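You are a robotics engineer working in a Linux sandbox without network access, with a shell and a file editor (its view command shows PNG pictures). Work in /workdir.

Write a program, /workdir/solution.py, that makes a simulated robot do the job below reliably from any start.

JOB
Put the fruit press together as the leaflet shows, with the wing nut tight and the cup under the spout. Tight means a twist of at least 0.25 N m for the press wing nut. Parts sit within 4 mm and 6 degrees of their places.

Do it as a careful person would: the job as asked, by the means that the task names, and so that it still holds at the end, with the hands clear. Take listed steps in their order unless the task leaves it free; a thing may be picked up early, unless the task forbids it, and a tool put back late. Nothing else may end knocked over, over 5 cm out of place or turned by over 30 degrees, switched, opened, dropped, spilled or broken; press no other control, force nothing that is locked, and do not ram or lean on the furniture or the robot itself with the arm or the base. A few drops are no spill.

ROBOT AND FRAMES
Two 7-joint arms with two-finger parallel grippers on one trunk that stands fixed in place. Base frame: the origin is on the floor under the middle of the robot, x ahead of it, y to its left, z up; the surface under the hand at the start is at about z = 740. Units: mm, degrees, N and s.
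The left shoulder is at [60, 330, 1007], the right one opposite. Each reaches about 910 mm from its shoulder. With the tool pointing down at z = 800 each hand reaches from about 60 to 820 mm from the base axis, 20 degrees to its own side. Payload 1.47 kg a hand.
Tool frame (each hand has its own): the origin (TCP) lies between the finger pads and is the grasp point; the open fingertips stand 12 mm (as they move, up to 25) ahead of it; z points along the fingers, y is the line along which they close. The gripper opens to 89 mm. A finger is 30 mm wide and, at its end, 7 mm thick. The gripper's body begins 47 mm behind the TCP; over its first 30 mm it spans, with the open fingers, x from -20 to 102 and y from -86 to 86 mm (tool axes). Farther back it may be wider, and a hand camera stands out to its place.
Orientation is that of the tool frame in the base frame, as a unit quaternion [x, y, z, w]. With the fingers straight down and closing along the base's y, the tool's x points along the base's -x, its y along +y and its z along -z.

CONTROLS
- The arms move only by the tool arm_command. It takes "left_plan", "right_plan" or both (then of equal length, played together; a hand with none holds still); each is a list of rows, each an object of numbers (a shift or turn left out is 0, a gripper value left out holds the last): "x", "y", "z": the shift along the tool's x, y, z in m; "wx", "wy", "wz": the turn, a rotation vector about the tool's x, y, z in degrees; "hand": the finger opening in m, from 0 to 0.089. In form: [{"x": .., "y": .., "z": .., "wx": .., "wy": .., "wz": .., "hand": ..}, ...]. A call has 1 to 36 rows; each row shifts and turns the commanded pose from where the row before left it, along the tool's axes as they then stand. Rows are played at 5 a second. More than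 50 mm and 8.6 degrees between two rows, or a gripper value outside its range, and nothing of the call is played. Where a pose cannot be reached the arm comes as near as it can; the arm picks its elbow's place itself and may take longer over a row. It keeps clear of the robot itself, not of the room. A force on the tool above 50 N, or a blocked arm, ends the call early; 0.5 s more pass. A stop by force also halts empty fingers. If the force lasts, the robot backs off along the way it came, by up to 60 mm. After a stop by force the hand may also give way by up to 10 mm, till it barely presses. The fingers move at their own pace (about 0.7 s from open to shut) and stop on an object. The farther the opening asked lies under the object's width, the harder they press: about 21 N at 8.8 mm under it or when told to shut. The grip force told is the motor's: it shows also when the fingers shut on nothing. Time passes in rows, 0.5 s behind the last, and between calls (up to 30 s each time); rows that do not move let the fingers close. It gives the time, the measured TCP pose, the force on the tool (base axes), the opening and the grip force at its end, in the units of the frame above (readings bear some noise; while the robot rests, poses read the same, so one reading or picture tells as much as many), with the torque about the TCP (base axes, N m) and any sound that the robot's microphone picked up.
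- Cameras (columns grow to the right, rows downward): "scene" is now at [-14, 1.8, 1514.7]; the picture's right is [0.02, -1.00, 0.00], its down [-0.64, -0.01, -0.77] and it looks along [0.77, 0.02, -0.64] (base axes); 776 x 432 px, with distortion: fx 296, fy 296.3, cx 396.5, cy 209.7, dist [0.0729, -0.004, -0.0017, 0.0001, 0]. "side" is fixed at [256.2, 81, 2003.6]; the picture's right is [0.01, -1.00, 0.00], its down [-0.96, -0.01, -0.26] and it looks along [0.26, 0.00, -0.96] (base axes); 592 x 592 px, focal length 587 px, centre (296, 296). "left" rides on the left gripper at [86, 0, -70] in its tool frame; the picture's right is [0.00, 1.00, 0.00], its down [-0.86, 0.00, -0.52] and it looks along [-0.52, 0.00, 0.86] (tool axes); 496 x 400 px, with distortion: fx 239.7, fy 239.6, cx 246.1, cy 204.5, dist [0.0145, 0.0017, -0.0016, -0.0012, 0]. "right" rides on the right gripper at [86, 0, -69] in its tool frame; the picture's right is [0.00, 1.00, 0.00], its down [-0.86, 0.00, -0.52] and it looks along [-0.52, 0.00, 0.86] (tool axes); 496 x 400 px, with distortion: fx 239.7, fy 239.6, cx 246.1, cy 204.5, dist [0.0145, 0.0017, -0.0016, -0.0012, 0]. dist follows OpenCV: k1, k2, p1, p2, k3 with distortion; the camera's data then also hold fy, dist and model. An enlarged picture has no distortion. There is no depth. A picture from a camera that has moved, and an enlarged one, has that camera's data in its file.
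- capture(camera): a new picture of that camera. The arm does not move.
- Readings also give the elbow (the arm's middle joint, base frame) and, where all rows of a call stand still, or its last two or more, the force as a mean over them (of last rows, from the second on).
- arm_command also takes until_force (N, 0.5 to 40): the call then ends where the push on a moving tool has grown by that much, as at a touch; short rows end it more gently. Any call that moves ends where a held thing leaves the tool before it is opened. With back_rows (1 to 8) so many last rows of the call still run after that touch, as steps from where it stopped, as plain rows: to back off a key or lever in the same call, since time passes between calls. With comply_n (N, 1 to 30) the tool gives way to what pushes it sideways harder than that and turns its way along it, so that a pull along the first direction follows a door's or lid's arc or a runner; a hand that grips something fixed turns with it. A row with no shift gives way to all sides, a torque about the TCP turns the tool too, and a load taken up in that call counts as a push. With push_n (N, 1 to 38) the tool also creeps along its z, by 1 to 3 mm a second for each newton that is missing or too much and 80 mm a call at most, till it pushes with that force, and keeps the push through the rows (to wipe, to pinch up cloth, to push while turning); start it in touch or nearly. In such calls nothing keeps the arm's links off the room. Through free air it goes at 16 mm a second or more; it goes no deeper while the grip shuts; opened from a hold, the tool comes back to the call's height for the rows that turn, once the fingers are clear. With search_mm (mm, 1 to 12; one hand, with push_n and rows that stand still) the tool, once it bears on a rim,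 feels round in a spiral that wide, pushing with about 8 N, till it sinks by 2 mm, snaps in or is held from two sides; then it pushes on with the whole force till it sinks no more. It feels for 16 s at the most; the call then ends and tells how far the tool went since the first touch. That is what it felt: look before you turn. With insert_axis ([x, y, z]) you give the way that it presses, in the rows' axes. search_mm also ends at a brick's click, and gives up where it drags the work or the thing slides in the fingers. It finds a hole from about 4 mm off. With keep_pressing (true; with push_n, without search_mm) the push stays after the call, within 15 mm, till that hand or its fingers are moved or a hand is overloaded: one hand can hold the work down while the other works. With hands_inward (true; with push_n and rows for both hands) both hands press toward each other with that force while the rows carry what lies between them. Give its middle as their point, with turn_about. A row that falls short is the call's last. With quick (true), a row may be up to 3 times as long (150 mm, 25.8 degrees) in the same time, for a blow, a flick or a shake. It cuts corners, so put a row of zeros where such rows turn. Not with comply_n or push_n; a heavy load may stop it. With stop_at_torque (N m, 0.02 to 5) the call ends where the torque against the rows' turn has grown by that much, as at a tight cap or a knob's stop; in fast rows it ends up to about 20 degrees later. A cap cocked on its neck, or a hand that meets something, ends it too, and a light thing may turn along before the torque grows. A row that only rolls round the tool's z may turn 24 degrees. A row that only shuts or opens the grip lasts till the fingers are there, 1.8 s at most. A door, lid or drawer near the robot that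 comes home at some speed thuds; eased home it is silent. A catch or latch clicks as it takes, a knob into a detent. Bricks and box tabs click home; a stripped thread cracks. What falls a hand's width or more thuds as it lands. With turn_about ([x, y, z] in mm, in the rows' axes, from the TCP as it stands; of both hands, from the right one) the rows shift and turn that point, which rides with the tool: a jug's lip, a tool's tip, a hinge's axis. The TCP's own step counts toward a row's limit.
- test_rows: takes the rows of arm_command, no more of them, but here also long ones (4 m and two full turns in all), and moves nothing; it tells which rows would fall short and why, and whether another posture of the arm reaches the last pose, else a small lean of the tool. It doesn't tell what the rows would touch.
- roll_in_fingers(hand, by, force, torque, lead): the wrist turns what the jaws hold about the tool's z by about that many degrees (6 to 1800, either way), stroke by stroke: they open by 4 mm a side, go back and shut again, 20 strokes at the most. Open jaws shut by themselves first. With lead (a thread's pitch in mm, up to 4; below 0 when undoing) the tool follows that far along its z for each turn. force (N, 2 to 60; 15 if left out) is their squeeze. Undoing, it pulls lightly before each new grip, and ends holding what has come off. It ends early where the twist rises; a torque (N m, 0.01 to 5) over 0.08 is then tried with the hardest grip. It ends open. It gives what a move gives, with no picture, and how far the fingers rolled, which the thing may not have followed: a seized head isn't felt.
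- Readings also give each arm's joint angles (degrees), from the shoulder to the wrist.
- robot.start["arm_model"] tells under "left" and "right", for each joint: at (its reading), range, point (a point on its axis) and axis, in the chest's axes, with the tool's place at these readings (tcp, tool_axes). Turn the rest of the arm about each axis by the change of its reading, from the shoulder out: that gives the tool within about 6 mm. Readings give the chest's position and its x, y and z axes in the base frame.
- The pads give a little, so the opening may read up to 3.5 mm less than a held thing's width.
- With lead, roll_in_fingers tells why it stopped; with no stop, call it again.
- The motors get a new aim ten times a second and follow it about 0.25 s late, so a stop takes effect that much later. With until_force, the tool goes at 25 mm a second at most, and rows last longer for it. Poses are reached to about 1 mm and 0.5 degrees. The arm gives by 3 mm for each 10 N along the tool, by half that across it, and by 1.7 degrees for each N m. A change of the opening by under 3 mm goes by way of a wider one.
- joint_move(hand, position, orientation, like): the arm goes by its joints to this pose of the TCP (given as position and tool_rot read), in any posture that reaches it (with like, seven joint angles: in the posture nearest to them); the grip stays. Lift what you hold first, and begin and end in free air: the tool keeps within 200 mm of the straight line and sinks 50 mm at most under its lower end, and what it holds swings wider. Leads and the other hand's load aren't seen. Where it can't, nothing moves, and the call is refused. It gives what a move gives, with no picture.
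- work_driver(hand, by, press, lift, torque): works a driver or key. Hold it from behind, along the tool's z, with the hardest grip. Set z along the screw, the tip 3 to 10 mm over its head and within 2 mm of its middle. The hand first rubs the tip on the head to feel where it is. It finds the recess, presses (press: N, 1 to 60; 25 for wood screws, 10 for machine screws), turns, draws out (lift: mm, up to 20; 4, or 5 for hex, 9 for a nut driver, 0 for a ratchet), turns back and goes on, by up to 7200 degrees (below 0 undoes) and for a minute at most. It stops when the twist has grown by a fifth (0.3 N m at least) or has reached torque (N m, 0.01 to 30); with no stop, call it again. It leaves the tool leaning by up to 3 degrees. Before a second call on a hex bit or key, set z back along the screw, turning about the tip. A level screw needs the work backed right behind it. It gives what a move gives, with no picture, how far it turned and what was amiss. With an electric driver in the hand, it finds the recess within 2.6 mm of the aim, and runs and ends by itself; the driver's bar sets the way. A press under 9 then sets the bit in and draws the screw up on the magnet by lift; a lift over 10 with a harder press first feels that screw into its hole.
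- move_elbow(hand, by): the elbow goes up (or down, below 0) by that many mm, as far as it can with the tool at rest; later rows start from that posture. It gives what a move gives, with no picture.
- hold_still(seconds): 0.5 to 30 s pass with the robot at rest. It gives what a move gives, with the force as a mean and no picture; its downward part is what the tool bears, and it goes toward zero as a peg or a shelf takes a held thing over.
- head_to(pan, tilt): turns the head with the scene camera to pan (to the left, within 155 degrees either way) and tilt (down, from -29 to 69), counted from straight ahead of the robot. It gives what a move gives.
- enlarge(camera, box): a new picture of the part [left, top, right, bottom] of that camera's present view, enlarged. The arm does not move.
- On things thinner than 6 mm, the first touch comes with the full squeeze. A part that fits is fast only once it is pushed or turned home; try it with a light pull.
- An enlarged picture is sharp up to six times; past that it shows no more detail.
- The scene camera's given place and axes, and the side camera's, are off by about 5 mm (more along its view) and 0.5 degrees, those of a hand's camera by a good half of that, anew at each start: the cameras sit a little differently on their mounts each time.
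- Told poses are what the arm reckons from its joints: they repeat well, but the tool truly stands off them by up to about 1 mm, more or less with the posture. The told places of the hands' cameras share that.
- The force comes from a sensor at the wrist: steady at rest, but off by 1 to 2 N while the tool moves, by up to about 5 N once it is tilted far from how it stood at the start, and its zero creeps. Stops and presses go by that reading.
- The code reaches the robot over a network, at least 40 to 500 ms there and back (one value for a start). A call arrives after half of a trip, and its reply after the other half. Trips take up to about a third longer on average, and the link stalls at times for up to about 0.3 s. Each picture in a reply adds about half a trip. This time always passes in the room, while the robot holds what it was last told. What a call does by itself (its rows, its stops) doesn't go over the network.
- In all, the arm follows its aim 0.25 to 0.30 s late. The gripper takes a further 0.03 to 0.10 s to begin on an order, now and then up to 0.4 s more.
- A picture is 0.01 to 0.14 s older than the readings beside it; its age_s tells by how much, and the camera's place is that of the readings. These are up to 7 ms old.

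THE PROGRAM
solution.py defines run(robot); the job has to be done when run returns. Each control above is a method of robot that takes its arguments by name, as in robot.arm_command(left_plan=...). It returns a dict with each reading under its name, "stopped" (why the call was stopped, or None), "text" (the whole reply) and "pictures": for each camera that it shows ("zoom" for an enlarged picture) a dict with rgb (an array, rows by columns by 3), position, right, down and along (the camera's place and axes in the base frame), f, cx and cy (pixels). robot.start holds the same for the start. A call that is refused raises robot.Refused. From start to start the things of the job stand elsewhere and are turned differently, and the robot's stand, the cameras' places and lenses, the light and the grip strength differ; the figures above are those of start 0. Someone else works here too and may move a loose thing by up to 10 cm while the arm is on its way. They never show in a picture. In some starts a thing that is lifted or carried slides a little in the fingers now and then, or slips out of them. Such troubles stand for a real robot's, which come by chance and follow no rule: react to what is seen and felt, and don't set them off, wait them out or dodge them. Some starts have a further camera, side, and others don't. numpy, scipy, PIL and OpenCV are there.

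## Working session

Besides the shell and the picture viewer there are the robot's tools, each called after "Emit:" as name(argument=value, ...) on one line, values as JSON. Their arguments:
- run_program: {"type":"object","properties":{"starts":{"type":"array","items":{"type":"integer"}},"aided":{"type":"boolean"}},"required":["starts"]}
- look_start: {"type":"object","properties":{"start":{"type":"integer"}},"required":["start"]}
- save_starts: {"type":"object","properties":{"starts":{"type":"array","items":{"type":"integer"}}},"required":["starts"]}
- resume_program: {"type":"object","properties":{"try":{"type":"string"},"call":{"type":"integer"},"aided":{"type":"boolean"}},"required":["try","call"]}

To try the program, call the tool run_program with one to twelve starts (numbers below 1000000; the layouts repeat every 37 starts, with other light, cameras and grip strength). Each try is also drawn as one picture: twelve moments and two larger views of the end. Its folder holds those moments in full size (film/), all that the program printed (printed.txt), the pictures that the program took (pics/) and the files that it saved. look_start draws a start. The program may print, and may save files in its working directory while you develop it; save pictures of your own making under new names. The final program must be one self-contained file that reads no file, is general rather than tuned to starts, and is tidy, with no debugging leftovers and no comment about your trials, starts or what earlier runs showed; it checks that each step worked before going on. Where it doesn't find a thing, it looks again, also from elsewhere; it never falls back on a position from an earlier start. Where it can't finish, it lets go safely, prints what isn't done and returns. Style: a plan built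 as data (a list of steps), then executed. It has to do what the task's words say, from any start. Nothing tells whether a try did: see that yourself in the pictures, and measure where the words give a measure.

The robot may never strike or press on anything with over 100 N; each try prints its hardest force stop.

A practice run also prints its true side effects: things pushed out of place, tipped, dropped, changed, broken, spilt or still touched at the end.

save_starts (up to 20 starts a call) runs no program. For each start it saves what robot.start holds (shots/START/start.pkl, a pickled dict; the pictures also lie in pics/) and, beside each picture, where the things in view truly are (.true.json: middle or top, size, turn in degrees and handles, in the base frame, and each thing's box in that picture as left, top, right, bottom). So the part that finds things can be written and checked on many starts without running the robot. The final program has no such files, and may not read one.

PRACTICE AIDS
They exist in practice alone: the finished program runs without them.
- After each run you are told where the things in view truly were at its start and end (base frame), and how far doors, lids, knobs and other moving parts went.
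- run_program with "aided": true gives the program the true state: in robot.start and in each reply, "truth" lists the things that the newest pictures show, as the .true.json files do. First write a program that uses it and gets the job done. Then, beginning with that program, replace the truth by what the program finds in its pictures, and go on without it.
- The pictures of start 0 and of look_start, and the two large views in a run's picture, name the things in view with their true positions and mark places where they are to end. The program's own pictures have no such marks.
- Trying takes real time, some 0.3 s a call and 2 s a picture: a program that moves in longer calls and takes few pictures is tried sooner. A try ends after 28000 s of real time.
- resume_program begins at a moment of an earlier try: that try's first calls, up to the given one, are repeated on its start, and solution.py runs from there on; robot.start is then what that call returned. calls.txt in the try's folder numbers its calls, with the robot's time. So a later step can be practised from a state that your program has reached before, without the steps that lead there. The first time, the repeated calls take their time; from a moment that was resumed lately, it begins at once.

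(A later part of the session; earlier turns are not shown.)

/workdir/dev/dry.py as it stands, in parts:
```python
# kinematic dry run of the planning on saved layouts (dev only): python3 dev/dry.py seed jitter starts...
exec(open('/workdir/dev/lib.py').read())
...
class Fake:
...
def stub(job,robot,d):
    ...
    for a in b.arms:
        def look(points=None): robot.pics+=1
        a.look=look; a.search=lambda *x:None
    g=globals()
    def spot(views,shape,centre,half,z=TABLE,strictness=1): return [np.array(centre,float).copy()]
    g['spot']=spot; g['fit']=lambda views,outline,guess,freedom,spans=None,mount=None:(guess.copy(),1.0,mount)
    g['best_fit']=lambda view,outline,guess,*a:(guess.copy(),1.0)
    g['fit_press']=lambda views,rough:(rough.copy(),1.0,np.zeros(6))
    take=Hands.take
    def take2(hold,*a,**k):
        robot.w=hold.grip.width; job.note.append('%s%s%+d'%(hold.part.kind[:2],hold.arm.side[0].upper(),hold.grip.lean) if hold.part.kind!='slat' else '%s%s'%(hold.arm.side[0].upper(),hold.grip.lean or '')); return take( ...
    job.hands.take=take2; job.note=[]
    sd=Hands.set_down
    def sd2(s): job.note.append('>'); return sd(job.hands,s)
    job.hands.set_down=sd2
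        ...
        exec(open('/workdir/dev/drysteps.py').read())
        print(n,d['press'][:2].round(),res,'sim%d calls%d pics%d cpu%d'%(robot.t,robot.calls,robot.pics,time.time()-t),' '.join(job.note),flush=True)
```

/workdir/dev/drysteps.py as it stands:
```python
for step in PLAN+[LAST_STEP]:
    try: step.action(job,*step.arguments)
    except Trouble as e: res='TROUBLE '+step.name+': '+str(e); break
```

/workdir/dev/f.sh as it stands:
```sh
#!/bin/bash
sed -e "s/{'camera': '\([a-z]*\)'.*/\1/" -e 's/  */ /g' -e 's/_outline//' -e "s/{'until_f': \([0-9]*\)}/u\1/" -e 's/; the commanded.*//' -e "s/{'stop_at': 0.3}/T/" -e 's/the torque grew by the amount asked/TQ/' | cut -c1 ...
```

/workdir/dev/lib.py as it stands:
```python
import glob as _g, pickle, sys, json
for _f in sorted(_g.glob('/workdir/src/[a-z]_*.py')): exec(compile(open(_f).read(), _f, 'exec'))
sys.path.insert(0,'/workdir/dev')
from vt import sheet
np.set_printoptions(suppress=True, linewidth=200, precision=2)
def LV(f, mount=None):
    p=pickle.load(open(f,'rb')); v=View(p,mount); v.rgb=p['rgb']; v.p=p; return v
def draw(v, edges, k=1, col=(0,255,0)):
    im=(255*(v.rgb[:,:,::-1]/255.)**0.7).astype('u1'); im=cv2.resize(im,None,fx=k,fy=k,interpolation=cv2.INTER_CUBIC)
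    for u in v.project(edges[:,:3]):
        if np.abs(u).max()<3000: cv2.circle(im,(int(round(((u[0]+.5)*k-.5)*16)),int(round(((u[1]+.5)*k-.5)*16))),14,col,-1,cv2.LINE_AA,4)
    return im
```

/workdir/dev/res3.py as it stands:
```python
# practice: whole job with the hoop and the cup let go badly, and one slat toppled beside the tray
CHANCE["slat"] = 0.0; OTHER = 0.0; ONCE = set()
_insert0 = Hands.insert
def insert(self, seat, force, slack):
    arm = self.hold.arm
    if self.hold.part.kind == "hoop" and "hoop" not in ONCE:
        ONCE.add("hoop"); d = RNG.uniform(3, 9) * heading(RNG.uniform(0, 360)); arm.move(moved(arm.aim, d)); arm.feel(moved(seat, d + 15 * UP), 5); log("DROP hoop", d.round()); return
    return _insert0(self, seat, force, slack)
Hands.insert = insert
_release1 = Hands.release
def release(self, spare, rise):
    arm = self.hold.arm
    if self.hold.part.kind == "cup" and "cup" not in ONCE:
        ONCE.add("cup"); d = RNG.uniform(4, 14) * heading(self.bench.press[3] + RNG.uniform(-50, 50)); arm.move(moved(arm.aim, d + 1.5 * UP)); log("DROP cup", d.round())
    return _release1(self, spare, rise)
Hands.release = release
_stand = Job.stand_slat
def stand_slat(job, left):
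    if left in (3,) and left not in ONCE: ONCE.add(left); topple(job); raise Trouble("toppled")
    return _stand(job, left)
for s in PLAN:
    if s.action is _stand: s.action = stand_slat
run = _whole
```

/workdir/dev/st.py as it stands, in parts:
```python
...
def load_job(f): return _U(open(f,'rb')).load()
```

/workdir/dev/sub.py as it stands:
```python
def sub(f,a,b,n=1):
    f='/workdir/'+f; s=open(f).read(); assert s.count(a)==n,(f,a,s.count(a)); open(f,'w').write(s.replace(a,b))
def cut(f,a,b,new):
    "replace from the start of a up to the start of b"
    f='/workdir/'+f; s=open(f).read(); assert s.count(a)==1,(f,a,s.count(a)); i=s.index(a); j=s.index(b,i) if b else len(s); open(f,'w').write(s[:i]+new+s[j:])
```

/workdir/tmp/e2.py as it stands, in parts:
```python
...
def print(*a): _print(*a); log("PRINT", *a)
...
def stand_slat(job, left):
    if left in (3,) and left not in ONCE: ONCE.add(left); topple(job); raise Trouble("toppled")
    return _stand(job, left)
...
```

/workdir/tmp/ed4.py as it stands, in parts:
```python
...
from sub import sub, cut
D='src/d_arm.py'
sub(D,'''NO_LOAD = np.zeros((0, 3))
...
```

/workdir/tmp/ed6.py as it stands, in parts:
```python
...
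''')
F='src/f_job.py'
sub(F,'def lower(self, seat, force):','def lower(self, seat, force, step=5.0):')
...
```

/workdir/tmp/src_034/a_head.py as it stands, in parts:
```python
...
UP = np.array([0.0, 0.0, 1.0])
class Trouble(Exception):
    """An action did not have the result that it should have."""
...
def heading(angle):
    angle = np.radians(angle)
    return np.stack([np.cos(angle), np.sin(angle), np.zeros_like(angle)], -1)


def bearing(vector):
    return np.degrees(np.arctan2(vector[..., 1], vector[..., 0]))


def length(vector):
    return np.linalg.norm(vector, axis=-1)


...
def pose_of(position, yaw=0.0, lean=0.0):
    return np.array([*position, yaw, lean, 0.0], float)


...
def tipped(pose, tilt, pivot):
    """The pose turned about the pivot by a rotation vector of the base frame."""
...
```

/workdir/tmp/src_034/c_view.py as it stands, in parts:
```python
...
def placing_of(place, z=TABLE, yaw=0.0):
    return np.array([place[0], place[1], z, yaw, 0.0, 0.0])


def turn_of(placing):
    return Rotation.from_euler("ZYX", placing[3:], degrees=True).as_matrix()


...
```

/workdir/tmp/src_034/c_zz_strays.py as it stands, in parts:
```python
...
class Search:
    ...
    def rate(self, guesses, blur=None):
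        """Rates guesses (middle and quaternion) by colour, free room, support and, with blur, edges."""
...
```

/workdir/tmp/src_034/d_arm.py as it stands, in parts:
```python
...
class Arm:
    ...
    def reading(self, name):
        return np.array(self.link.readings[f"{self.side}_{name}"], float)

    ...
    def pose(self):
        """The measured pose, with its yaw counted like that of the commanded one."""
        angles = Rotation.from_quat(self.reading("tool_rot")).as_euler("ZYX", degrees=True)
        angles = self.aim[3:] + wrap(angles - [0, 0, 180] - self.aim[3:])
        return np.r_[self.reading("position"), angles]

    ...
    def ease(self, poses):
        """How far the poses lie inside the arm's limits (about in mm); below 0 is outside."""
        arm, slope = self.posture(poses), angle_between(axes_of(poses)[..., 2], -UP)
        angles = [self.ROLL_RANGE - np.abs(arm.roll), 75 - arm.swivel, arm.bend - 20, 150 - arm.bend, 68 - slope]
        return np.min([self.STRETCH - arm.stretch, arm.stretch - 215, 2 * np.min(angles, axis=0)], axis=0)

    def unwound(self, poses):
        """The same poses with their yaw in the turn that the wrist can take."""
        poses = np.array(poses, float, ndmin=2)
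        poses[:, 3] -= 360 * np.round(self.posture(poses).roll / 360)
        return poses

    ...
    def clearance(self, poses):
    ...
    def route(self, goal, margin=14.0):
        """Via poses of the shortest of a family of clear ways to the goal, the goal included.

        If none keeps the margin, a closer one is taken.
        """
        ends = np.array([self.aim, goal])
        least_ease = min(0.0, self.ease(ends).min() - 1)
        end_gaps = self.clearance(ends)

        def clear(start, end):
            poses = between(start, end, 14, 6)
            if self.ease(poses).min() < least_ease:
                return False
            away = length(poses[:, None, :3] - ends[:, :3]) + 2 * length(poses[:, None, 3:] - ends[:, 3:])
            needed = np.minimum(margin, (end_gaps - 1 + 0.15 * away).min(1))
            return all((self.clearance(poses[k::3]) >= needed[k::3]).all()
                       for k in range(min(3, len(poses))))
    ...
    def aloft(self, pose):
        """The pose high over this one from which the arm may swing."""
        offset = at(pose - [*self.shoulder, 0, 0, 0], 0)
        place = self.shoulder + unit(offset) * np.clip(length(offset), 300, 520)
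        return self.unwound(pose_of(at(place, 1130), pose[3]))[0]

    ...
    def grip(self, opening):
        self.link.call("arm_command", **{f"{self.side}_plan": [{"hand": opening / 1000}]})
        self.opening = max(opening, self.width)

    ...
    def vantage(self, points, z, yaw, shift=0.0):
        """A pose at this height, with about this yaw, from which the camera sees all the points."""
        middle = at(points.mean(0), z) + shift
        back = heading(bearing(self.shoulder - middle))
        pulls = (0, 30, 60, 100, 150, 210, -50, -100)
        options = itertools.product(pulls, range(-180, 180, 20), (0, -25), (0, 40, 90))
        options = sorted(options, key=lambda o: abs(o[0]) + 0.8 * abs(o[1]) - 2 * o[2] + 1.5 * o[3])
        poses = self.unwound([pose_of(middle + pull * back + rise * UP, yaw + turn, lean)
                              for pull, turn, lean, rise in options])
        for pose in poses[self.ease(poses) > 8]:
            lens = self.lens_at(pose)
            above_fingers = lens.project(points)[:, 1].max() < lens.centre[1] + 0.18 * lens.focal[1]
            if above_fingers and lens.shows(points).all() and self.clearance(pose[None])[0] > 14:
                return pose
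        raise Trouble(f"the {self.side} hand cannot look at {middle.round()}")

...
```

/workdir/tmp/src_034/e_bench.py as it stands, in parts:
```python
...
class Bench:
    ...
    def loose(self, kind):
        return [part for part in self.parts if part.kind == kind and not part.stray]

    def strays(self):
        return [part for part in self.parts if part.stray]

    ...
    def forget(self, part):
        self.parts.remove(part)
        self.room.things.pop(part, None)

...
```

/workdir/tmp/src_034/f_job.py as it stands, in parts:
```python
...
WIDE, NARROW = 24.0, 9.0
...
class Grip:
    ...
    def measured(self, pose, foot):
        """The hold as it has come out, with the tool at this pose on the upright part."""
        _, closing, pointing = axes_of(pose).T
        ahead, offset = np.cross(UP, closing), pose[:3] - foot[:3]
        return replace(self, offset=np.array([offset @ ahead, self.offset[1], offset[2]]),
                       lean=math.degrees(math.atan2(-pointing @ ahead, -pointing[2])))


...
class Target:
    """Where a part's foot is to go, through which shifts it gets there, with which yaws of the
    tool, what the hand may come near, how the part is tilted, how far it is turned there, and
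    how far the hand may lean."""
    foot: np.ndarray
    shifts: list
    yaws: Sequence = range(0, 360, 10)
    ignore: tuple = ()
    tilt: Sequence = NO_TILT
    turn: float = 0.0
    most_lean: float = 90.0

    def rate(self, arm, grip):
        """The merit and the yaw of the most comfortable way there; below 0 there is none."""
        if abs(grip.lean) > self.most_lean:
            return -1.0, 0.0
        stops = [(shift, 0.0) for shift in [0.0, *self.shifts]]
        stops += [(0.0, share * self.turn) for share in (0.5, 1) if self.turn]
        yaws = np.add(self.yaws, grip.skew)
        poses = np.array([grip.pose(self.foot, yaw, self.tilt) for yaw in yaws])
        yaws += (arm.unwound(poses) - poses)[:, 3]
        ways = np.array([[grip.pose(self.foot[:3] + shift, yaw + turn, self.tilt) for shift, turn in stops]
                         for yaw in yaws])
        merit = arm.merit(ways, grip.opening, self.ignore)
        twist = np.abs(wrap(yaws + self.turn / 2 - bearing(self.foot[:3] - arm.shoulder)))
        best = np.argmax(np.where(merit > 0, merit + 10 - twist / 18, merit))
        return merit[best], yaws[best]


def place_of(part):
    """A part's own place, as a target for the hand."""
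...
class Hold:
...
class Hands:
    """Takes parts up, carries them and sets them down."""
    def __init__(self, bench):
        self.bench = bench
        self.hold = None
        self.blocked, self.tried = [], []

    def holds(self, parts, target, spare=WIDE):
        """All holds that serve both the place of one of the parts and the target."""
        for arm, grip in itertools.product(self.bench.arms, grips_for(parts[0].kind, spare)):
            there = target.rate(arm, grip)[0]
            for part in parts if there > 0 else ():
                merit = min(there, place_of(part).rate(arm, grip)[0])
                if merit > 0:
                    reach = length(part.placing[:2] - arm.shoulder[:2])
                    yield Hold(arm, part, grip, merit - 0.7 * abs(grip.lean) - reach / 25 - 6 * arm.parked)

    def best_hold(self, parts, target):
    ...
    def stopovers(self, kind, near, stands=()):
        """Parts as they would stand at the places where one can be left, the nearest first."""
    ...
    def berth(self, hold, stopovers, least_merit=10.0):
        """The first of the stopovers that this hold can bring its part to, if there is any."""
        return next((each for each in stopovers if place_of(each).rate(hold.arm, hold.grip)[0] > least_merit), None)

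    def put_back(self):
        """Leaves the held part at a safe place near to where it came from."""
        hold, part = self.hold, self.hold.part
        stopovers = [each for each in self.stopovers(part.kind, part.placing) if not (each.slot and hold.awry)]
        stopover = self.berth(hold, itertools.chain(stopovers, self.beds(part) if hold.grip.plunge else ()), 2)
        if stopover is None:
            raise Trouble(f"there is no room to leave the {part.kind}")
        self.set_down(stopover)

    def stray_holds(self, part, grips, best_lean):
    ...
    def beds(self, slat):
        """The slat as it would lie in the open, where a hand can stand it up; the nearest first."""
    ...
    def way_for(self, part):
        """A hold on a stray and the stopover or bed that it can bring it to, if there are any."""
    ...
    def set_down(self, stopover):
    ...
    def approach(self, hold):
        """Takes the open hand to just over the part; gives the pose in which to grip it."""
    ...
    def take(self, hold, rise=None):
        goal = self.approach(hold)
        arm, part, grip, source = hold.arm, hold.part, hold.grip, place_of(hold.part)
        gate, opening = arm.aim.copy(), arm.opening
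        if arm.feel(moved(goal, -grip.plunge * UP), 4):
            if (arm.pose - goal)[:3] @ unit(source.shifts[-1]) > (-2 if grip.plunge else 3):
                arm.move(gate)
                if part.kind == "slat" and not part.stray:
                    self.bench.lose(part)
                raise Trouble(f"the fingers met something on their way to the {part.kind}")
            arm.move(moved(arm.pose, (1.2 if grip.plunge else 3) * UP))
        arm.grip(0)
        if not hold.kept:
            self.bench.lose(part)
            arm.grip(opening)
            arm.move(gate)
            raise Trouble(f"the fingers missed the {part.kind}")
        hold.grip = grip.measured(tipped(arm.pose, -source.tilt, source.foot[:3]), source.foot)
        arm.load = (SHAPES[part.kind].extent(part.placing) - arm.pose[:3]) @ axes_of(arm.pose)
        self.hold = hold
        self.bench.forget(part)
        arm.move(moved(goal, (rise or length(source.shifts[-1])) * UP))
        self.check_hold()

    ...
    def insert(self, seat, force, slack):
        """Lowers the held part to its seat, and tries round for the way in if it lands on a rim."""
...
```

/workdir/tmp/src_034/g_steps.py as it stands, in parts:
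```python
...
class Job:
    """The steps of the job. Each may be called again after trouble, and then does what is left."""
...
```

```bash
cd /workdir && grep -n "DROP slat" -A70 runs/034_start86/log.txt | cut -c1-260 | head -90
```

```text
266:DROP slat [517. 194. 770.]
267-  #184 t435 l n2  p[469.9, 186.0, 928.6] e[100.1 -11.2 -22.5] F[0.1, 0.0, -0.7] M[0.02, -0.01, 0.03] w30.0  
268-PRINT stand slat 9 in its pocket: toppled
269-  #185 t436 l n1  p[469.9, 185.9, 928.5] e[100.  -11.3 -22.4] F[0.1, -0.1, -0.7] M[0.03, -0.01, 0.03] w0.0  
270-  #186 t437 l n1  p[469.9, 185.9, 928.5] e[100.1 -11.4 -22.3] F[0.1, 0.0, -0.7] M[0.02, -0.02, 0.02] w18.8  
271-  #187 t438 l n2  p[469.4, 186.5, 958.8] e[100.1 -11.2 -22.5] F[0.5, -0.1, -0.5] M[0.01, 0.04, 0.04] w18.8  
272-  #188 t442 l n19  p[460.3, 309.9, 1039.7] e[-2.9 -0.  -0.1] F[-0.2, -0.3, -0.3] M[0.04, -0.03, 0.04] w18.8  
273-  #189 enlarge {'camera': 'left', 'box': [130, 31, 362, 218]}
274-   fit tray_outline [460.4 310.1 740.  269.8   0.    0. ] moved [-0.1  0.2  0.  -0. ] share 0.47
275-  #190 t447 l n18  p[470.1, 186.0, 1019.6] e[-134.4    0.    -0.1] F[-0.1, -0.2, -0.2] M[0.02, 0.0, 0.03] w88.8  
276-  #191 capture {'camera': 'left'}
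277-  #192 t451 l n16  p[469.7, 185.6, 1019.6] e[-19.5   0.2  -0. ] F[-0.1, 0.0, -0.1] M[-0.01, -0.01, 0.02] w88.8  
278-  #193 capture {'camera': 'left'}
279-  #194 t454 l n16  p[470.1, 186.0, 1019.8] e[95.8  0.   0. ] F[0.1, -0.3, -0.2] M[0.03, 0.02, 0.04] w88.8  
280-  #195 capture {'camera': 'left'}
281-  #196 t467 l n30  p[508.6, 190.9, 1019.9] e[-132.5   -0.     0.1] F[0.0, -0.1, -0.3] M[0.01, 0.0, 0.03] w88.8  
282-  #197 enlarge {'camera': 'left', 'box': [209, 95, 301, 169]}
283-  #198 t471 l n16  p[508.6, 190.7, 1019.7] e[-17.4   0.2   0.1] F[0.0, -0.1, -0.2] M[0.0, 0.01, 0.04] w88.8  
284-  #199 enlarge {'camera': 'left', 'box': [174, 80, 322, 199]}
285-  #200 t475 l n16  p[508.7, 190.8, 1019.6] e[97.7  0.1  0.1] F[0.0, -0.2, -0.1] M[0.03, 0.0, 0.04] w88.8  
286-  #201 enlarge {'camera': 'left', 'box': [193, 102, 291, 180]}
287-   STRAY #201 [551.2, 190.3, 757.2, -91.0, 1.0, 47.2] -> [550.2 190.  757.3 -89.8  -0.6  46.5] share 0.76 tilt 47 | truth press slat [ 0.4  0.3 -0.1] 48
288-   RESCUE left Grip(offset=array([-25.98,   0.  ,  88.  ]), lean=-90, width=29, low=np.float64(72.0), skew=90, spare=11, plunge=4.5, risk=0) worth 3
289-STATE 201
290-  #202 t483 l n24  p[548.5, 190.3, 877.9] e[-0.2 43.3  0.2] F[-0.4, -0.4, 0.7] M[0.03, -0.09, -0.02] w40.0  [[17, 54, -10, 54, 14, 116, 8]]
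291-  #203 t487 l n18 {'until_f': 4} p[549.5, 190.0, 790.2] e[-0.2 43.3  0.2] F[-0.1, -0.2, 0.8] M[0.01, -0.07, 0.0] w40.0  [[17, 60, -9, 58, 14, 106, 7]]
292-  #204 t488 l n1  p[550.3, 190.3, 790.3] e[-0.2 43.2  0.2] F[0.0, -0.5, 1.4] M[0.03, -0.09, 0.0] w28.8  [[17, 60, -9, 58, 14, 106, 7]]
293-  #205 t489 l n2  p[550.1, 189.8, 820.9] e[-0.2 43.3  0.2] F[0.0, -0.3, 0.3] M[0.03, -0.05, -0.01] w28.8  [[17, 57, -9, 57, 14, 109, 8]]
294-  #206 t496 l n36  p[450.2, -13.9, 793.2] e[-80.6   4.   76.8] F[-1.9, 1.8, 2.1] M[0.02, 0.04, -0.15] w28.8 row 32: the force on the tool passed its limit at 50 N (the readings are from after the stop); the commanded pose is now the measured one ['stops so
295-PRINT stand slat 9 in its pocket: the left hand did not arrive: stopped in row 32 (left hand): the force on the tool passed its limit at 50 N (the readings are from after the stop); the commanded pose is now the measured one
296-  #207 t497 l n1  p[450.7, -14.3, 793.1] e[-80.5   3.9  76.6] F[-0.1, 0.4, -0.8] M[-0.05, -0.14, -0.05] w28.8  ['stops so far: 1, the hardest at 50 N', [90, 39, -27, 126, -91, 59, 68]]
297-PRINT stand slat 9 in its pocket: there is no room to leave the slat
298-  #208 t525 l n1  p[450.8, -14.3, 793.1] e[-80.4   3.9  76.7] F[-0.2, 0.1, -1.1] M[-0.04, -0.13, -0.03] w28.8  ['stops so far: 1, the hardest at 50 N', [90, 39, -27, 126, -91, 59, 68]]
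299-PRINT stand slat 9 in its pocket: there is no room to leave the slat
300-  #209 t553 l n1  p[450.8, -14.3, 793.1] e[-80.4   3.9  76.7] F[-0.5, 0.1, -1.4] M[-0.05, -0.19, -0.03] w28.8  ['stops so far: 1, the hardest at 50 N', [90, 39, -27, 126, -91, 59, 68]]
301-PRINT stand slat 9 in its pocket: there is no room to leave the slat
302-  #210 t583 l n1  p[450.8, -14.3, 793.1] e[-80.4   3.9  76.7] F[-0.7, 0.1, -1.4] M[-0.05, -0.2, -0.04] w28.8  ['stops so far: 1, the hardest at 50 N', [90, 39, -27, 126, -91, 59, 68]]
303-PRINT stand slat 9 in its pocket: there is no room to leave the slat
304-  #211 t613 l n1  p[450.8, -14.3, 793.1] e[-80.4   3.9  76.7] F[-0.4, 0.2, -1.7] M[-0.04, -0.21, -0.06] w28.8  ['stops so far: 1, the hardest at 50 N', [90, 39, -27, 126, -91, 59, 68]]
305-PRINT stand slat 9 in its pocket: there is no room to leave the slat
306-  #212 t644 l n1  p[450.8, -14.3, 793.1] e[-80.4   3.9  76.7] F[-0.5, 0.1, -1.5] M[-0.04, -0.22, -0.05] w28.8  ['stops so far: 1, the hardest at 50 N', [90, 39, -27, 126, -91, 59, 68]]
307-PRINT stand slat 9 in its pocket: there is no room to leave the slat
308-  #213 t675 l n1  p[450.8, -14.3, 793.1] e[-80.4   3.9  76.7] F[-0.6, 0.3, -1.5] M[-0.05, -0.22, -0.07] w28.8  ['stops so far: 1, the hardest at 50 N', [90, 39, -27, 126, -91, 59, 68]]
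309-PRINT stand slat 9 in its pocket: there is no room to leave the slat
310-  #214 t706 l n1  p[450.8, -14.3, 793.1] e[-80.4   3.9  76.7] F[-0.5, 0.2, -1.5] M[-0.05, -0.22, -0.05] w28.8  ['stops so far: 1, the hardest at 50 N', [90, 39, -27, 126, -91, 59, 68]]
311-PRINT stand slat 9 in its pocket: there is no room to leave the slat
312-PRINT GAVE UP stand slat 9 in its pocket
313-STATE 214
```

```bash
cd /workdir && cat dev/st.py && cat src/c_zz_strays.py | sed -n 1,110p && grep -n "def upright" -A14 src/*.py && grep -n "def levelled" -A12 src/*.py
```

```text
# exec: load_job(statefile) gives a Job offline
exec(open('/workdir/dev/lib.py').read())
class _U(pickle.Unpickler):
    def find_class(s,m,n): return globals()[n] if m=='sol' else super().find_class(m,n)
def load_job(f): return _U(open(f,'rb')).load()


# ---------------------------------------------------------------------------- fallen parts

def block(half_x, half_y, low, high):
    """A block's edge points, one a row: point, tangent and the normals of the two faces."""
    half, axes, rows = np.array([half_x, half_y, (high - low) / 2]), np.eye(3), []
    for along, first, second in ((0, 1, 2), (1, 2, 0), (2, 0, 1)):
        for a, b in itertools.product((axes[first], -axes[first]), (axes[second], -axes[second])):
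            count = math.ceil(half[along] / 5)
            for share in (2 * np.arange(count) + 1) / count - 1:
                point = (a + b + share * axes[along]) * half + (low + high) / 2 * UP
                rows.append([*point, *axes[along], *a, *b])
    return np.array(rows)


def cylinder(radius, low, high):
    """The same for a cylinder or, with a radius below 0, for a hole."""
    rows, sign = [], np.sign(radius)
    for angle in range(0, 360, 15 if abs(radius) > 12 else 30):
        out, edge = sign * heading(angle), abs(radius) * heading(angle)
        rows += [[*edge + z * UP, *heading(angle + 90), *out, *way * UP] for z, way in ((low, -1), (high, 1))]
        if radius > 0 and high - low > 20:
            rows += [[*edge + z * UP, *UP, *heading(angle - 7.5), *heading(angle + 7.5)]
                     for z in np.linspace(low, high, 5)[1:-1]]
    return np.array(rows)


def rings(radius, *heights):
    return np.vstack([radius * heading(np.arange(0, 360, 36)) + z * UP for z in heights])


@dataclass
class Body:
    """How a part looks in any attitude: its colour, points just inside it, and its edges."""
    colour: str
    inside: np.ndarray
    edges: np.ndarray
    reversible: bool = False

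    def rim(self, eyes, creases=False):
        """For eyes in the part's own frame: which edges lie between a seen and a hidden face, or
        (with creases) between two seen faces that are square to each other."""
        points, first, second = self.edges[:, :3], self.edges[:, 6:9], self.edges[:, 9:]
        first_seen, second_seen = eyes @ first.T > dot(points, first), eyes @ second.T > dot(points, second)
        deep_in_hole = (dot(points, first) < 0) & first_seen
        creased = creases & first_seen & second_seen & (dot(first, second) < 0.5)
        return ((first_seen != second_seen) | creased) & ~deep_in_hole

    def outline(self, eye, up):
        """The edges that an eye sees, less those of the underside, which lie in shadow."""
        lit = np.minimum(self.edges[:, 6:9] @ up, self.edges[:, 9:] @ up) > -0.8
        edges = self.edges[self.rim(eye, creases=True) & lit]
        across = unit(np.cross(edges[:, 3:6], edges[:, :3] - eye))
        return np.c_[edges[:, :6], across, np.zeros_like(across)]

    def fit(self, views, guess):
        """The placing that suits the views best, and the share of the edges found there."""
        def outline(eye):
            edges = self.outline(eye @ turn_of(attitude) + middle, UP @ turn_of(attitude))
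            return placed(edges - np.r_[middle, np.zeros(9)], attitude)

        middle, attitude = self.inside.mean(0), guess * [0, 0, 0, 1, 1, 1]
        starts = [np.r_[guess[:3] + turn_of(guess) @ middle + rise * UP, 0, 0, 0] for rise in (0, -8, 6)]
        fits = [fit(views, outline, start, (3, 3, 4, 4, 4, 4), spans)
                for start in starts for spans in ((3, 1.5, 0.8), (6, 4, 2, 1, 0.8))]
        found, share, _ = max(fits, key=lambda result: result[1])
        turn = Rotation.from_matrix(turn_of(found) @ turn_of(guess))
        return np.r_[found[:3] - turn.apply(middle), turn.as_euler("ZYX", degrees=True)], share

    def attitudes(self, placing):
        """The placings that look like this one, the most upright first."""
        turn = Rotation.from_matrix(turn_of(placing) * [1, -1, -1])
        top = placing[:3] + turn_of(placing) @ UP * self.edges[:, 2].max()
        placings = [placing, np.r_[top, turn.as_euler("ZYX", degrees=True)]][:1 + self.reversible]
        return sorted(placings, key=lambda each: length(upright(each)[1]))


WINGS = block(45.5, 4.5, 8.7, 30.5)
BODIES = {
    "slat": Body("pale", np.array([(x, 0, z) for x in (-11, 0, 11) for z in np.linspace(4, 111, 8)]),
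                 block(14.5, 5, 0, 115), True),
    "spacer": Body("pale", rings(21, 5, 25), np.vstack([cylinder(26, 0, 30), cylinder(-7.2, 0, 30)]), True),
    "plate": Body("wood", np.vstack([rings(51, 6), rings(19, 35)]),
                  np.vstack([cylinder(57, 0, 15), cylinder(25, 40, 40)[1::2], cylinder(-7.4, 0, 40)])),
    "hoop": Body("red", np.vstack([rings(64, 6), rings(77, 6)]),
                 np.vstack([cylinder(83, 0, 14.5), cylinder(-58, 0, 14.5)])),
    "washer": Body("grey", rings(17, 6), np.vstack([cylinder(22.7, 0, 11.5), cylinder(-8, 0, 12)]), True),
    "cup": Body("grey", rings(23, 5, 47), np.vstack([cylinder(27, 0, 52), cylinder(-23.5, 52, 52)[1::2]])),
    "nut": Body("dark", np.array([*rings(12, 4), *((x, 0, z) for x in (-40, -26, 26, 40) for z in (14, 26))]),
                np.vstack([cylinder(16.4, 0, 24.3), WINGS[np.abs(WINGS[:, 0]) > 18]])),
}


class Evidence:
    """Rates many placings of a body at once against one view, which may show known parts too."""
    BLURS = (3.0, 1.5, 0.8)

    def __init__(self, view, body, known):
        self.view, self.body = view, body
        unknown = np.ones(view.image.shape[:2], np.float32)
        for points in known:
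            cv2.fillConvexPoly(unknown, cv2.convexHull(view.project(points).round().astype(np.int32)), 0.0)
        colour = layers_of(view.image, 70)[body.colour]
        self.colour = cv2.GaussianBlur(np.minimum(colour, 0.5 + unknown), (0, 0), 1.0)
        self.edges = {}
        for blur in self.BLURS:
            layers = layers_of(view.image, 70, blur, 0.03 / blur ** 2)
            self.edges[blur] = np.dstack([layers["square"], layers["skew"]])

src/c_view.py:112:def upright(placing):
src/c_view.py-113-    """The placing set upright, and the rotation vector that tilts it back."""
src/c_view.py-114-    turn = turn_of(placing)
src/c_view.py-115-    tilt = unit(np.cross(UP, turn[:, 2])) * angle_between(UP, turn[:, 2])
src/c_view.py-116-    yaw = bearing(Rotation.from_rotvec(-tilt, degrees=True).apply(turn[:, 0]))
src/c_view.py-117-    return placing_of(placing, placing[2], placing[3] + wrap(yaw - placing[3])), tilt
src/c_view.py-118-
src/c_view.py-119-
src/c_view.py-120-def levelled(placing):
src/c_view.py-121-    """A lying placing, rolled about its own z till its x or its y is level."""
src/c_view.py-122-    turn = turn_of(placing) @ turn_of(placing_of((0, 0), 0, wrap(bearing(turn_of(placing)[2]), 90)))
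src/c_view.py-123-    return np.r_[placing[:3], Rotation.from_matrix(turn).as_euler("ZYX", degrees=True)]
src/c_view.py-124-
src/c_view.py-125-
src/c_view.py-126-def placed(edges, placing):
src/c_view.py:120:def levelled(placing):
src/c_view.py-121-    """A lying placing, rolled about its own z till its x or its y is level."""
src/c_view.py-122-    turn = turn_of(placing) @ turn_of(placing_of((0, 0), 0, wrap(bearing(turn_of(placing)[2]), 90)))
src/c_view.py-123-    return np.r_[placing[:3], Rotation.from_matrix(turn).as_euler("ZYX", degrees=True)]
src/c_view.py-124-
src/c_view.py-125-
src/c_view.py-126-def placed(edges, placing):
src/c_view.py-127-    turn = turn_of(placing).T
src/c_view.py-128-    return np.c_[edges[:, :3] @ turn + placing[:3], edges[:, 3:6] @ turn, edges[:, 6:9] @ turn, edges[:, 9:]]
src/c_view.py-129-
src/c_view.py-130-
src/c_view.py-131-def seen_from(outline, placing, view):
src/c_view.py-132-    """The part's edges, in its own frame, that this view should show."""
```

```bash
cd /workdir && cat > tmp/q1.py <<'E'
exec(open('/workdir/dev/st.py').read())
job=load_job('runs/034_start86/state_201.pkl'); b=job.bench; h=job.hands
part=b.strays()[0]; print(part.placing); h.tried.clear()
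solids=b.room.things.pop(part); hold,stop=h.way_for(part); print(hold.grip, hold.arm.side, stop.placing, stop.slot)
t=place_of(stop); m,y=t.rate(hold.arm,hold.grip); print(m,y,hold.grip.pose(t.foot,y,t.tilt))
src=place_of(hold.part); pose=np.array([550.3,190.3,790.3,-0.2,43.2,0.2])
m0,y0=src.rate(hold.arm,hold.grip); print('goal',hold.grip.pose(src.foot,y0,src.tilt), src.foot, src.tilt)
g=hold.grip.measured(tipped(pose,-src.tilt,src.foot[:3]),src.foot); print(g)
m,y=t.rate(hold.arm,g); print(m,y,g.pose(t.foot,y,t.tilt))
job=load_job('runs/034_start86/state_214.pkl'); print(job.hands.hold.grip, job.hands.blocked, job.hands.hold.arm.aim)
E
python3 tmp/q1.py
```

```text
[ 466.7   190.56  836.43  -90.4    -0.   -133.45]
Grip(offset=array([-25.98,   0.  ,  88.  ]), lean=-90, width=29, low=np.float64(72.0), skew=90, spare=11, plunge=4.5, risk=0) left [460.5   68.09 745.     0.    -0.01  90.  ] None
34.66190001110091 -89.99000000000001 [460.5  -19.91 770.98 -90.     0.     0.01]
goal [548.45 189.99 794.77  -0.4   43.45   0.  ] [466.7  190.56 836.43 -90.4    0.     0.  ] [  0.92 133.45  -0.  ]
Grip(offset=array([-24.01,   0.  ,  92.41]), lean=-90.25064380939325, width=29, low=np.float64(72.0), skew=90, spare=11, plunge=4.5, risk=0)
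-1.0 0.0 [436.49 -24.33 745.   -90.25  -0.    90.  ]
Grip(offset=array([-24.01,   0.  ,  92.41]), lean=-90.2731896254667, width=29, low=np.float64(72.0), skew=90, spare=11, plunge=4.5, risk=0) [array([460.5 ,  68.09, 745.  ,   0.  ,  -0.01,  90.  ])] [450.2  -13.9  793.2  -80.63   3.98  76.83]
```

```bash
cd /workdir && ls runs/034_start77/state_* | tail -3; cat > tmp/q2.py <<'E'
exec(open('/workdir/dev/st.py').read())
import glob
f=max(glob.glob('runs/034_start77/state_*'),key=lambda s:int(s.split('_')[-1][:-4]))
job=load_job(f); b=job.bench; h=job.hands
for p in b.parts: print(p.kind,p.placing,p.stray)
part=b.loose('hoop')[0]
print([ (x.arm.side,x.grip.lean,x.grip.spare,round(x.worth)) for s in (WIDE,NARROW) for x in h.holds([part],place_of(part),s)])
print([s.placing[:2] for s in h.stopovers('hoop',part.placing)][:10])
E
python3 tmp/q2.py; sed -n 463,480p runs/034_start77/log.txt | dev/f.sh 170
```

```text
runs/034_start77/state_66.pkl
runs/034_start77/state_77.pkl
runs/034_start77/state_91.pkl
hoop [455.51 119.54 931.05   0.02   0.     0.  ] False
washer [436.5  611.08 740.     0.     0.     0.  ] False
nut [303.82 322.4  740.   120.     0.     0.  ] False
cup [278.8  107.38 740.     0.     0.     0.  ] False
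[('left', 0, 24.0, 11), ('left', 0, 24.0, 11), ('left', -12, 24.0, 3), ('left', -12, 24.0, 3), ('left', -25, 24.0, -6), ('left', -25, 24.0, -6), ('left', -38, 24.0, -16), ('left', -38, 24.0, -16), ('left', 20, 24.0, -3), ('left', 20, 24.0, -3), ('left', 32, 24.0, -11), ('left', 32, 24.0, -11), ('left', 40, 24.0, -17), ('left', 40, 24.0, -17), ('right', 0, 24.0, 3), ('right', 0, 24.0, 3), ('right', -12, 24.0, -8), ('right', -12, 24.0, -3), ('right', -25, 24.0, -14), ('right', -25, 24.0, -12), ('right', -38, 24.0, -22), ('right', -38, 24.0, -22), ('right', 20, 24.0, -9), ('right', 20, 24.0, -11), ('right', 32, 24.0, -17), ('right', 32, 24.0, -18), ('right', 40, 24.0, -23), ('right', 40, 24.0, -23), ('left', 0, 9.0, 10), ('left', 0, 9.0, 11), ('left', -12, 9.0, 0), ('left', -12, 9.0, -1), ('left', -25, 9.0, -6), ('left', -25, 9.0, -6), ('left', -38, 9.0, -16), ('left', -38, 9.0, -16), ('left', 20, 9.0, -3), ('left', 20, 9.0, -3), ('left', 32, 9.0, -11), ('left', 32, 9.0, -11), ('left', 40, 9.0, -17), ('left', 40, 9.0, -17), ('right', 0, 9.0, 4), ('right', 0, 9.0, 5), ('right', -12, 9.0, -6), ('right', -12, 9.0, -7), ('right', -25, 9.0, -12), ('right', -25, 9.0, -19), ('right', -38, 9.0, -25), ('right', -38, 9.0, -35), ('right', 20, 9.0, -16), ('right', 20, 9.0, -9), ('right', 32, 9.0, -29), ('right', 32, 9.0, -20), ('right', 40, 9.0, -36), ('right', 40, 9.0, -26)]
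[array([ 438.8 , -179.19]), array([ 478.8 , -179.19]), array([ 398.8 , -179.19]), array([ 518.8 , -179.19]), array([ 358.8 , -179.19]), array([ 318.8 , -179.19]), array([ 438.8 , -219.19]), array([ 478.8 , -219.19]), array([ 398.8 , -219.19]), array([ 518.8 , -219.19])]
 #339 t924 l n4 p[448.3, 115.2, 1130.0] e[-29.1 0.1 -0.1] F[-0.1, 0.6, -0.2] M[-0.08, -0.02, -0.01] w88.8 
 #340 joint_move {'hand': 'left', 'position': [187.0, 602.0, 1200.0]}
 #341 head_to {'pan': 14.0, 'tilt': 55.0}
 #342 capture scene
 #343 enlarge scene
 #344 enlarge scene
PRINT fit the hoop over the slats: no hand can bring the hoop to the press
 #345 joint_move {'hand': 'left', 'position': [449.0, 115.0, 1130.0]}
 #346 t966 l n4 p[449.0, 115.7, 1040.1] e[-29. 0. 0.] F[0.0, 0.3, -0.1] M[-0.04, -0.02, -0.01] w88.8 
 #347 enlarge left
 fit tray [448.3 115.4 740. 269.7 0. 0. ] moved [-0.5 0.1 0. 0.1] share 0.18
 #348 t968 l n4 p[448.7, 116.0, 1130.1] e[-29. -0.1 0. ] F[-0.1, 0.3, -0.3] M[-0.03, -0.03, -0.01] w88.8 
 #349 joint_move {'hand': 'left', 'position': [187.0, 602.0, 1200.0]}
 #350 head_to {'pan': 14.0, 'tilt': 55.0}
 #351 capture scene
 #352 enlarge scene
 #353 enlarge scene
PRINT fit the hoop over the slats: no hand can bring the hoop to the press
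```

```bash
cd /workdir && cat dev/sub.py && python3 - <<'E'
import sys; sys.path.insert(0,'dev')
from sub import *
sub('src/f_job.py','    most_lean: float = 90.0','    most_lean: float = math.inf')
sub('src/f_job.py','            return -1.0, 0.0\n','            return -math.inf, 0.0\n')
sub('src/f_job.py','''        """All holds that serve both the place of one of the parts and the target."""
''','''        """All holds that serve both the place of one of the parts and the target."""
        if len(parts) == 1:
            target = replace(target, ignore=(*target.ignore, *parts))
''')
sub('src/f_job.py','''        """Leaves the held part at a safe place near to where it came from."""''','''        """Leaves the held part at a safe place near to where it came from, or else just there."""''')
sub('src/f_job.py','''        stopover = self.berth(hold, itertools.chain(stopovers, self.beds(part) if hold.grip.plunge else ()), 2)
        if stopover is None:
            raise Trouble(f"there is no room to leave the {part.kind}")
        self.set_down(stopover)
''','''        beds = self.beds(part) if hold.grip.plunge else ()
        self.set_down(self.berth(hold, itertools.chain(stopovers, beds), 2) or part)
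''')
sub('src/d_arm.py','''        least_ease = min(0.0, self.ease(ends).min() - 1)
        end_gaps = self.clearance(ends)
''','''        end_ease, end_gaps = self.ease(ends), self.clearance(ends)
        least_ease = min(0.0, end_ease.min() - 1)
        if end_ease[1] < -10 or end_gaps[1] < -5:
            raise Trouble(f"the {self.side} hand cannot go to {goal.round()}")
''')
sub('src/d_arm.py','''        options = itertools.product(pulls, range(-180, 180, 20), (0, -25), (0, 40, 90))
        options = sorted(options, key=lambda o: abs(o[0]) + 0.8 * abs(o[1]) - 2 * o[2] + 1.5 * o[3])
        poses = self.unwound([pose_of(middle + pull * back + rise * UP, yaw + turn, lean)
                              for pull, turn, lean, rise in options])
''','''        options = np.array(list(itertools.product(pulls, (0, 70, -70), (0, 40, 90, 160), range(-180, 180, 20),
                                                  (0, -25, 25), [0])))
        costs = np.abs(options) @ (1, 4, 1.5, 0.8, 2, 0) + 8 * np.maximum(options[:, 4], 0)
        options = options[np.argsort(costs, kind="stable")]
        shifts = options[:, :3] @ turn_of(placing_of(middle, yaw=bearing(self.shoulder - middle))).T
        poses = self.unwound(pose_of(middle, yaw) + np.c_[shifts, options[:, 3:]])
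''')
sub('src/d_arm.py','''        back = heading(bearing(self.shoulder - middle))
        pulls =''','''        pulls =''')
E
grep -n "def placing_of" -A4 src/*.py; grep -n "def turn_of" -A4 src/*.py; grep -n "def vantage" -A22 src/d_arm.py
```

```text
def sub(f,a,b,n=1):
    f='/workdir/'+f; s=open(f).read(); assert s.count(a)==n,(f,a,s.count(a)); open(f,'w').write(s.replace(a,b))
def cut(f,a,b,new):
    "replace from the start of a up to the start of b"
    f='/workdir/'+f; s=open(f).read(); assert s.count(a)==1,(f,a,s.count(a)); i=s.index(a); j=s.index(b,i) if b else len(s); open(f,'w').write(s[:i]+new+s[j:])
src/c_view.py:104:def placing_of(place, z=TABLE, yaw=0.0):
src/c_view.py-105-    return np.array([place[0], place[1], z, yaw, 0.0, 0.0])
src/c_view.py-106-
src/c_view.py-107-
src/c_view.py-108-def turn_of(placing):
src/c_view.py:108:def turn_of(placing):
src/c_view.py-109-    return Rotation.from_euler("ZYX", placing[3:], degrees=True).as_matrix()
src/c_view.py-110-
src/c_view.py-111-
src/c_view.py-112-def upright(placing):
319:    def vantage(self, points, z, yaw, shift=0.0):
320-        """A pose at this height, with about this yaw, from which the camera sees all the points."""
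321-        middle = at(points.mean(0), z) + shift
322-        pulls = (0, 30, 60, 100, 150, 210, -50, -100)
323-        options = np.array(list(itertools.product(pulls, (0, 70, -70), (0, 40, 90, 160), range(-180, 180, 20),
324-                                                  (0, -25, 25), [0])))
325-        costs = np.abs(options) @ (1, 4, 1.5, 0.8, 2, 0) + 8 * np.maximum(options[:, 4], 0)
326-        options = options[np.argsort(costs, kind="stable")]
327-        shifts = options[:, :3] @ turn_of(placing_of(middle, yaw=bearing(self.shoulder - middle))).T
328-        poses = self.unwound(pose_of(middle, yaw) + np.c_[shifts, options[:, 3:]])
329-        for pose in poses[self.ease(poses) > 8]:
330-            lens = self.lens_at(pose)
331-            above_fingers = lens.project(points)[:, 1].max() < lens.centre[1] + 0.18 * lens.focal[1]
332-            if above_fingers and lens.shows(points).all() and self.clearance(pose[None])[0] > 14:
333-                return pose
334-        raise Trouble(f"the {self.side} hand cannot look at {middle.round()}")
335-
336-    def look(self, points=None):
337-        """A picture from the hand, enlarged round the points if there are any."""
338-        box = None if points is None else self.lens_at(self.pose).box_round(points)
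339-        return View(self.link.picture(self.side, box), self.mount)
340-
```

```bash
cd /workdir && python3 - <<'E'
import sys; sys.path.insert(0,'dev')
from sub import *
cut('src/d_arm.py','''        pulls = (0, 30, 60''','''        for pose in poses[self.ease(poses) > 8]:''','''        pulls, sides, rises = (0, 30, 60, 100, 150, 210, -50, -100), (0, 70, -70), (0, 40, 90, 160)
        options = np.array(list(itertools.product(pulls, sides, rises, range(-180, 180, 20), (0, -25, 25), [0])))
        costs = np.abs(options) @ (1, 4, 1.5, 0.8, 2, 0) + 8 * np.maximum(options[:, 4], 0)
        options = options[np.argsort(costs, kind="stable")]
        shifts = options[:, :3] @ turn_of(placing_of(middle, yaw=bearing(self.shoulder - middle))).T
        poses = self.unwound(pose_of(middle, yaw) + np.c_[shifts, options[:, 3:]])
''')
sub('src/f_job.py','''        self.blocked, self.tried = [], []
''','''        self.blocked, self.tried, self.failed = [], [], []
''')
sub('src/f_job.py','''                    reach = length(part.placing[:2] - arm.shoulder[:2])
                    yield Hold(arm, part, grip, merit - 0.7 * abs(grip.lean) - reach / 25 - 6 * arm.parked)
''','''                    cost = 0.7 * abs(grip.lean) + length(part.placing[:2] - arm.shoulder[:2]) / 25 + 6 * arm.parked
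                    yield Hold(arm, part, grip, merit - cost - 60 * (self.failed.count(arm) // 2))
''')
sub('src/f_job.py','''        goal = self.approach(hold)
''','''        self.failed.append(hold.arm)
        goal = self.approach(hold)
''')
sub('src/f_job.py','''        self.hold = hold
        self.bench.forget(part)
''','''        self.hold, self.failed = hold, []
        self.bench.forget(part)
''')
sub('dev/dry.py',"    take=Hands.take\n","""    job.low=[99,99]
    for a in b.arms:
        def route(goal,*x,a=a):
            job.low=np.minimum(job.low,[a.ease(goal[None])[0],a.clearance(goal[None])[0]]); return Arm.route(a,goal,*x)
        a.route=route
    take=Hands.take
""")
sub('dev/dry.py',"' '.join(job.note),","job.low.round(),' '.join(job.note),")
E
time dev/dryall.sh 2 14 | cut -c1-100
```

```text
0 [615. 161.] ok sim797 calls347 pics54 cpu28 [8. 5.] plR+40 spR+40 spL+40 spR-25 L L L L L L L L L 
1 [457. -99.] ok sim728 calls317 pics52 cpu37 [4. 5.] plR+40 spR+40 spR+40 spL+0 L L L L L L L L L L
2 [403. 269.] ok sim766 calls319 pics52 cpu37 [5. 5.] plR+40 spR+40 spR+40 spL+0 L L L L L L L L L L
3 [454.  98.] ok sim750 calls321 pics52 cpu38 [23.  5.] plR+40 spR+40 spR+40 spL+0 L L L L L L L L L
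4 [ 395. -320.] TROUBLE find the press and its parts: the right hand cannot go to [ 388. -399. 1130.
5 [506. 195.] ok sim774 calls328 pics52 cpu37 [11.  6.] plR+40 spR+40 spR+40 spR-12 L L L L L L L L 
6 [406. 241.] ok sim746 calls306 pics52 cpu40 [12.  5.] plR+40 spR+40 spR+40 spL+0 L L L L L L L L L
7 [ 662. -113.] ok sim805 calls354 pics54 cpu31 [1. 8.] plR+40 spR+40 spR+40 spR-12 R R-12 R R-12 R2
8 [408. 187.] ok sim756 calls319 pics52 cpu40 [12.  5.] plR+40 spR+40 spR+40 spR+0 L L L L L L L L L
9 [669. -19.] TROUBLE find the press and its parts: the left hand cannot go to [ 544.  323. 1130. -1
10 [540. 217.] ok sim791 calls340 pics54 cpu33 [13.  5.] plR+40 spR+40 spL+40 spL+20 L L L L L L L L
11 [401. 168.] ok sim763 calls319 pics52 cpu39 [29.  5.] plR+40 spR+40 spR+40 spL+0 L L L L L L L L 
12 [459. 316.] ok sim743 calls310 pics52 cpu39 [18.  5.] plR+40 spR+40 spL+40 spL+0 L L L L L L L L 
13 [443. 298.] ok sim739 calls320 pics52 cpu35 [18.  8.] plR+40 spR+40 spL+40 spL+32 L L L L L L L L
14 [419.  82.] TROUBLE find the press and its parts: the left hand cannot go to [ 415.  336. 1130.  
15 [497.  32.] TROUBLE find the press and its parts: the left hand cannot go to [ 429.  318. 1130. -
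16 [491. 194.] ok sim756 calls320 pics52 cpu39 [11.  6.] plR+40 spR+40 spL+40 spL+0 L L L L L L L L 
17 [515. 335.] ok sim728 calls306 pics52 cpu40 [11.  8.] plL+40 spL+40 spL+40 spL+0 L L L L L L L L 
18 [679.  42.] ok sim797 calls343 pics52 cpu32 [3. 7.] plR+40 spR+40 spR+40 spR-25 R-25 R40 L L-12 L
19 [515. 170.] ok sim755 calls321 pics52 cpu38 [19.  5.] plR+40 spR+40 spL+40 spL+0 L L L L L L L L 
real	5m0.327s
user	9m48.911s
sys	0m0.174s
```

```bash
cd /workdir && cat > tmp/q3.py <<'E'
__name__='x'
exec(open('/workdir/dev/dry.py').read())
for n in range(20):
    r=Fake(n); job=Job(r)
    for a in job.bench.arms:
        e=np.array([a.aim,a.aloft(a.aim)]); 
        if a.aim[2]<1100 and (a.ease(e).min()<5 or a.clearance(e).min()<5): print(n,a.side,e[0].round(),e[1].round(),a.ease(e).round(),a.clearance(e).round(), a.reading('joint angles'))
E
python3 tmp/q3.py
```

```text
4 right [ 388. -399. 1056. -180.    0.    0.] [ 388. -399. 1130. -180.    0.    0.] [-11. -10.] [35. 35.] [-64.1 -38.8  37.9 127.8  22.7  84.8 145. ]
7 left [ 414.  207. 1032. -180.   -0.   -0.] [ 414.  207. 1130. -180.    0.    0.] [4. 4.] [40. 40.] [  38.1  -21.   -16.1  126.3   -6.1   74.1 -155.4]
7 right [ 415. -205. 1029.  180.    0.    0.] [ 415. -205. 1130.  180.    0.    0.] [5. 5.] [40. 40.] [  79.5  -32.5  -47.9  125.3  -24.    78.9 -138.5]
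9 left [ 544.  323. 1019.  180.    0.   -0.] [ 544.  323. 1130. -180.    0.    0.] [-36. -32.] [32. 40.] [-99.4 -29.8  84.4 105.6  30.3  79.2 157.9]
14 left [ 415.  336. 1015.  180.    0.   -0.] [ 415.  336. 1130.  180.    0.    0.] [-32. -32.] [28. 40.] [-58.9 -37.1  45.7 130.7  26.   78.4 154.7]
15 left [ 429.  318. 1003.  180.    0.    0.] [ 429.  318. 1130. -180.    0.    0.] [-38. -30.] [16. 40.] [-51.2 -30.7  44.2 130.7  21.8  73.5 162.1]
```

```bash
cd /workdir && python3 - <<'E'
import sys; sys.path.insert(0,'dev')
from sub import *
sub('src/d_arm.py','if end_ease[1] < -10 or end_gaps[1] < -5:','if end_ease[1] < min(end_ease[0], 0) - 10 or end_gaps[1] < min(end_gaps[0], 0) - 5:')
E
sed -i 's/if left in (3,) and/if left in (4,) and/' dev/res3.py; (cat dev/e.py dev/inj.py; echo "_whole = run"; cat dev/res2.py dev/res3.py) > tmp/e2.py && dev/mk.sh tmp/e2.py; (nohup dev/dryall.sh 3 20 > tmp/dry_j20.txt 2>&1 &)
```

```text
(no output)
```

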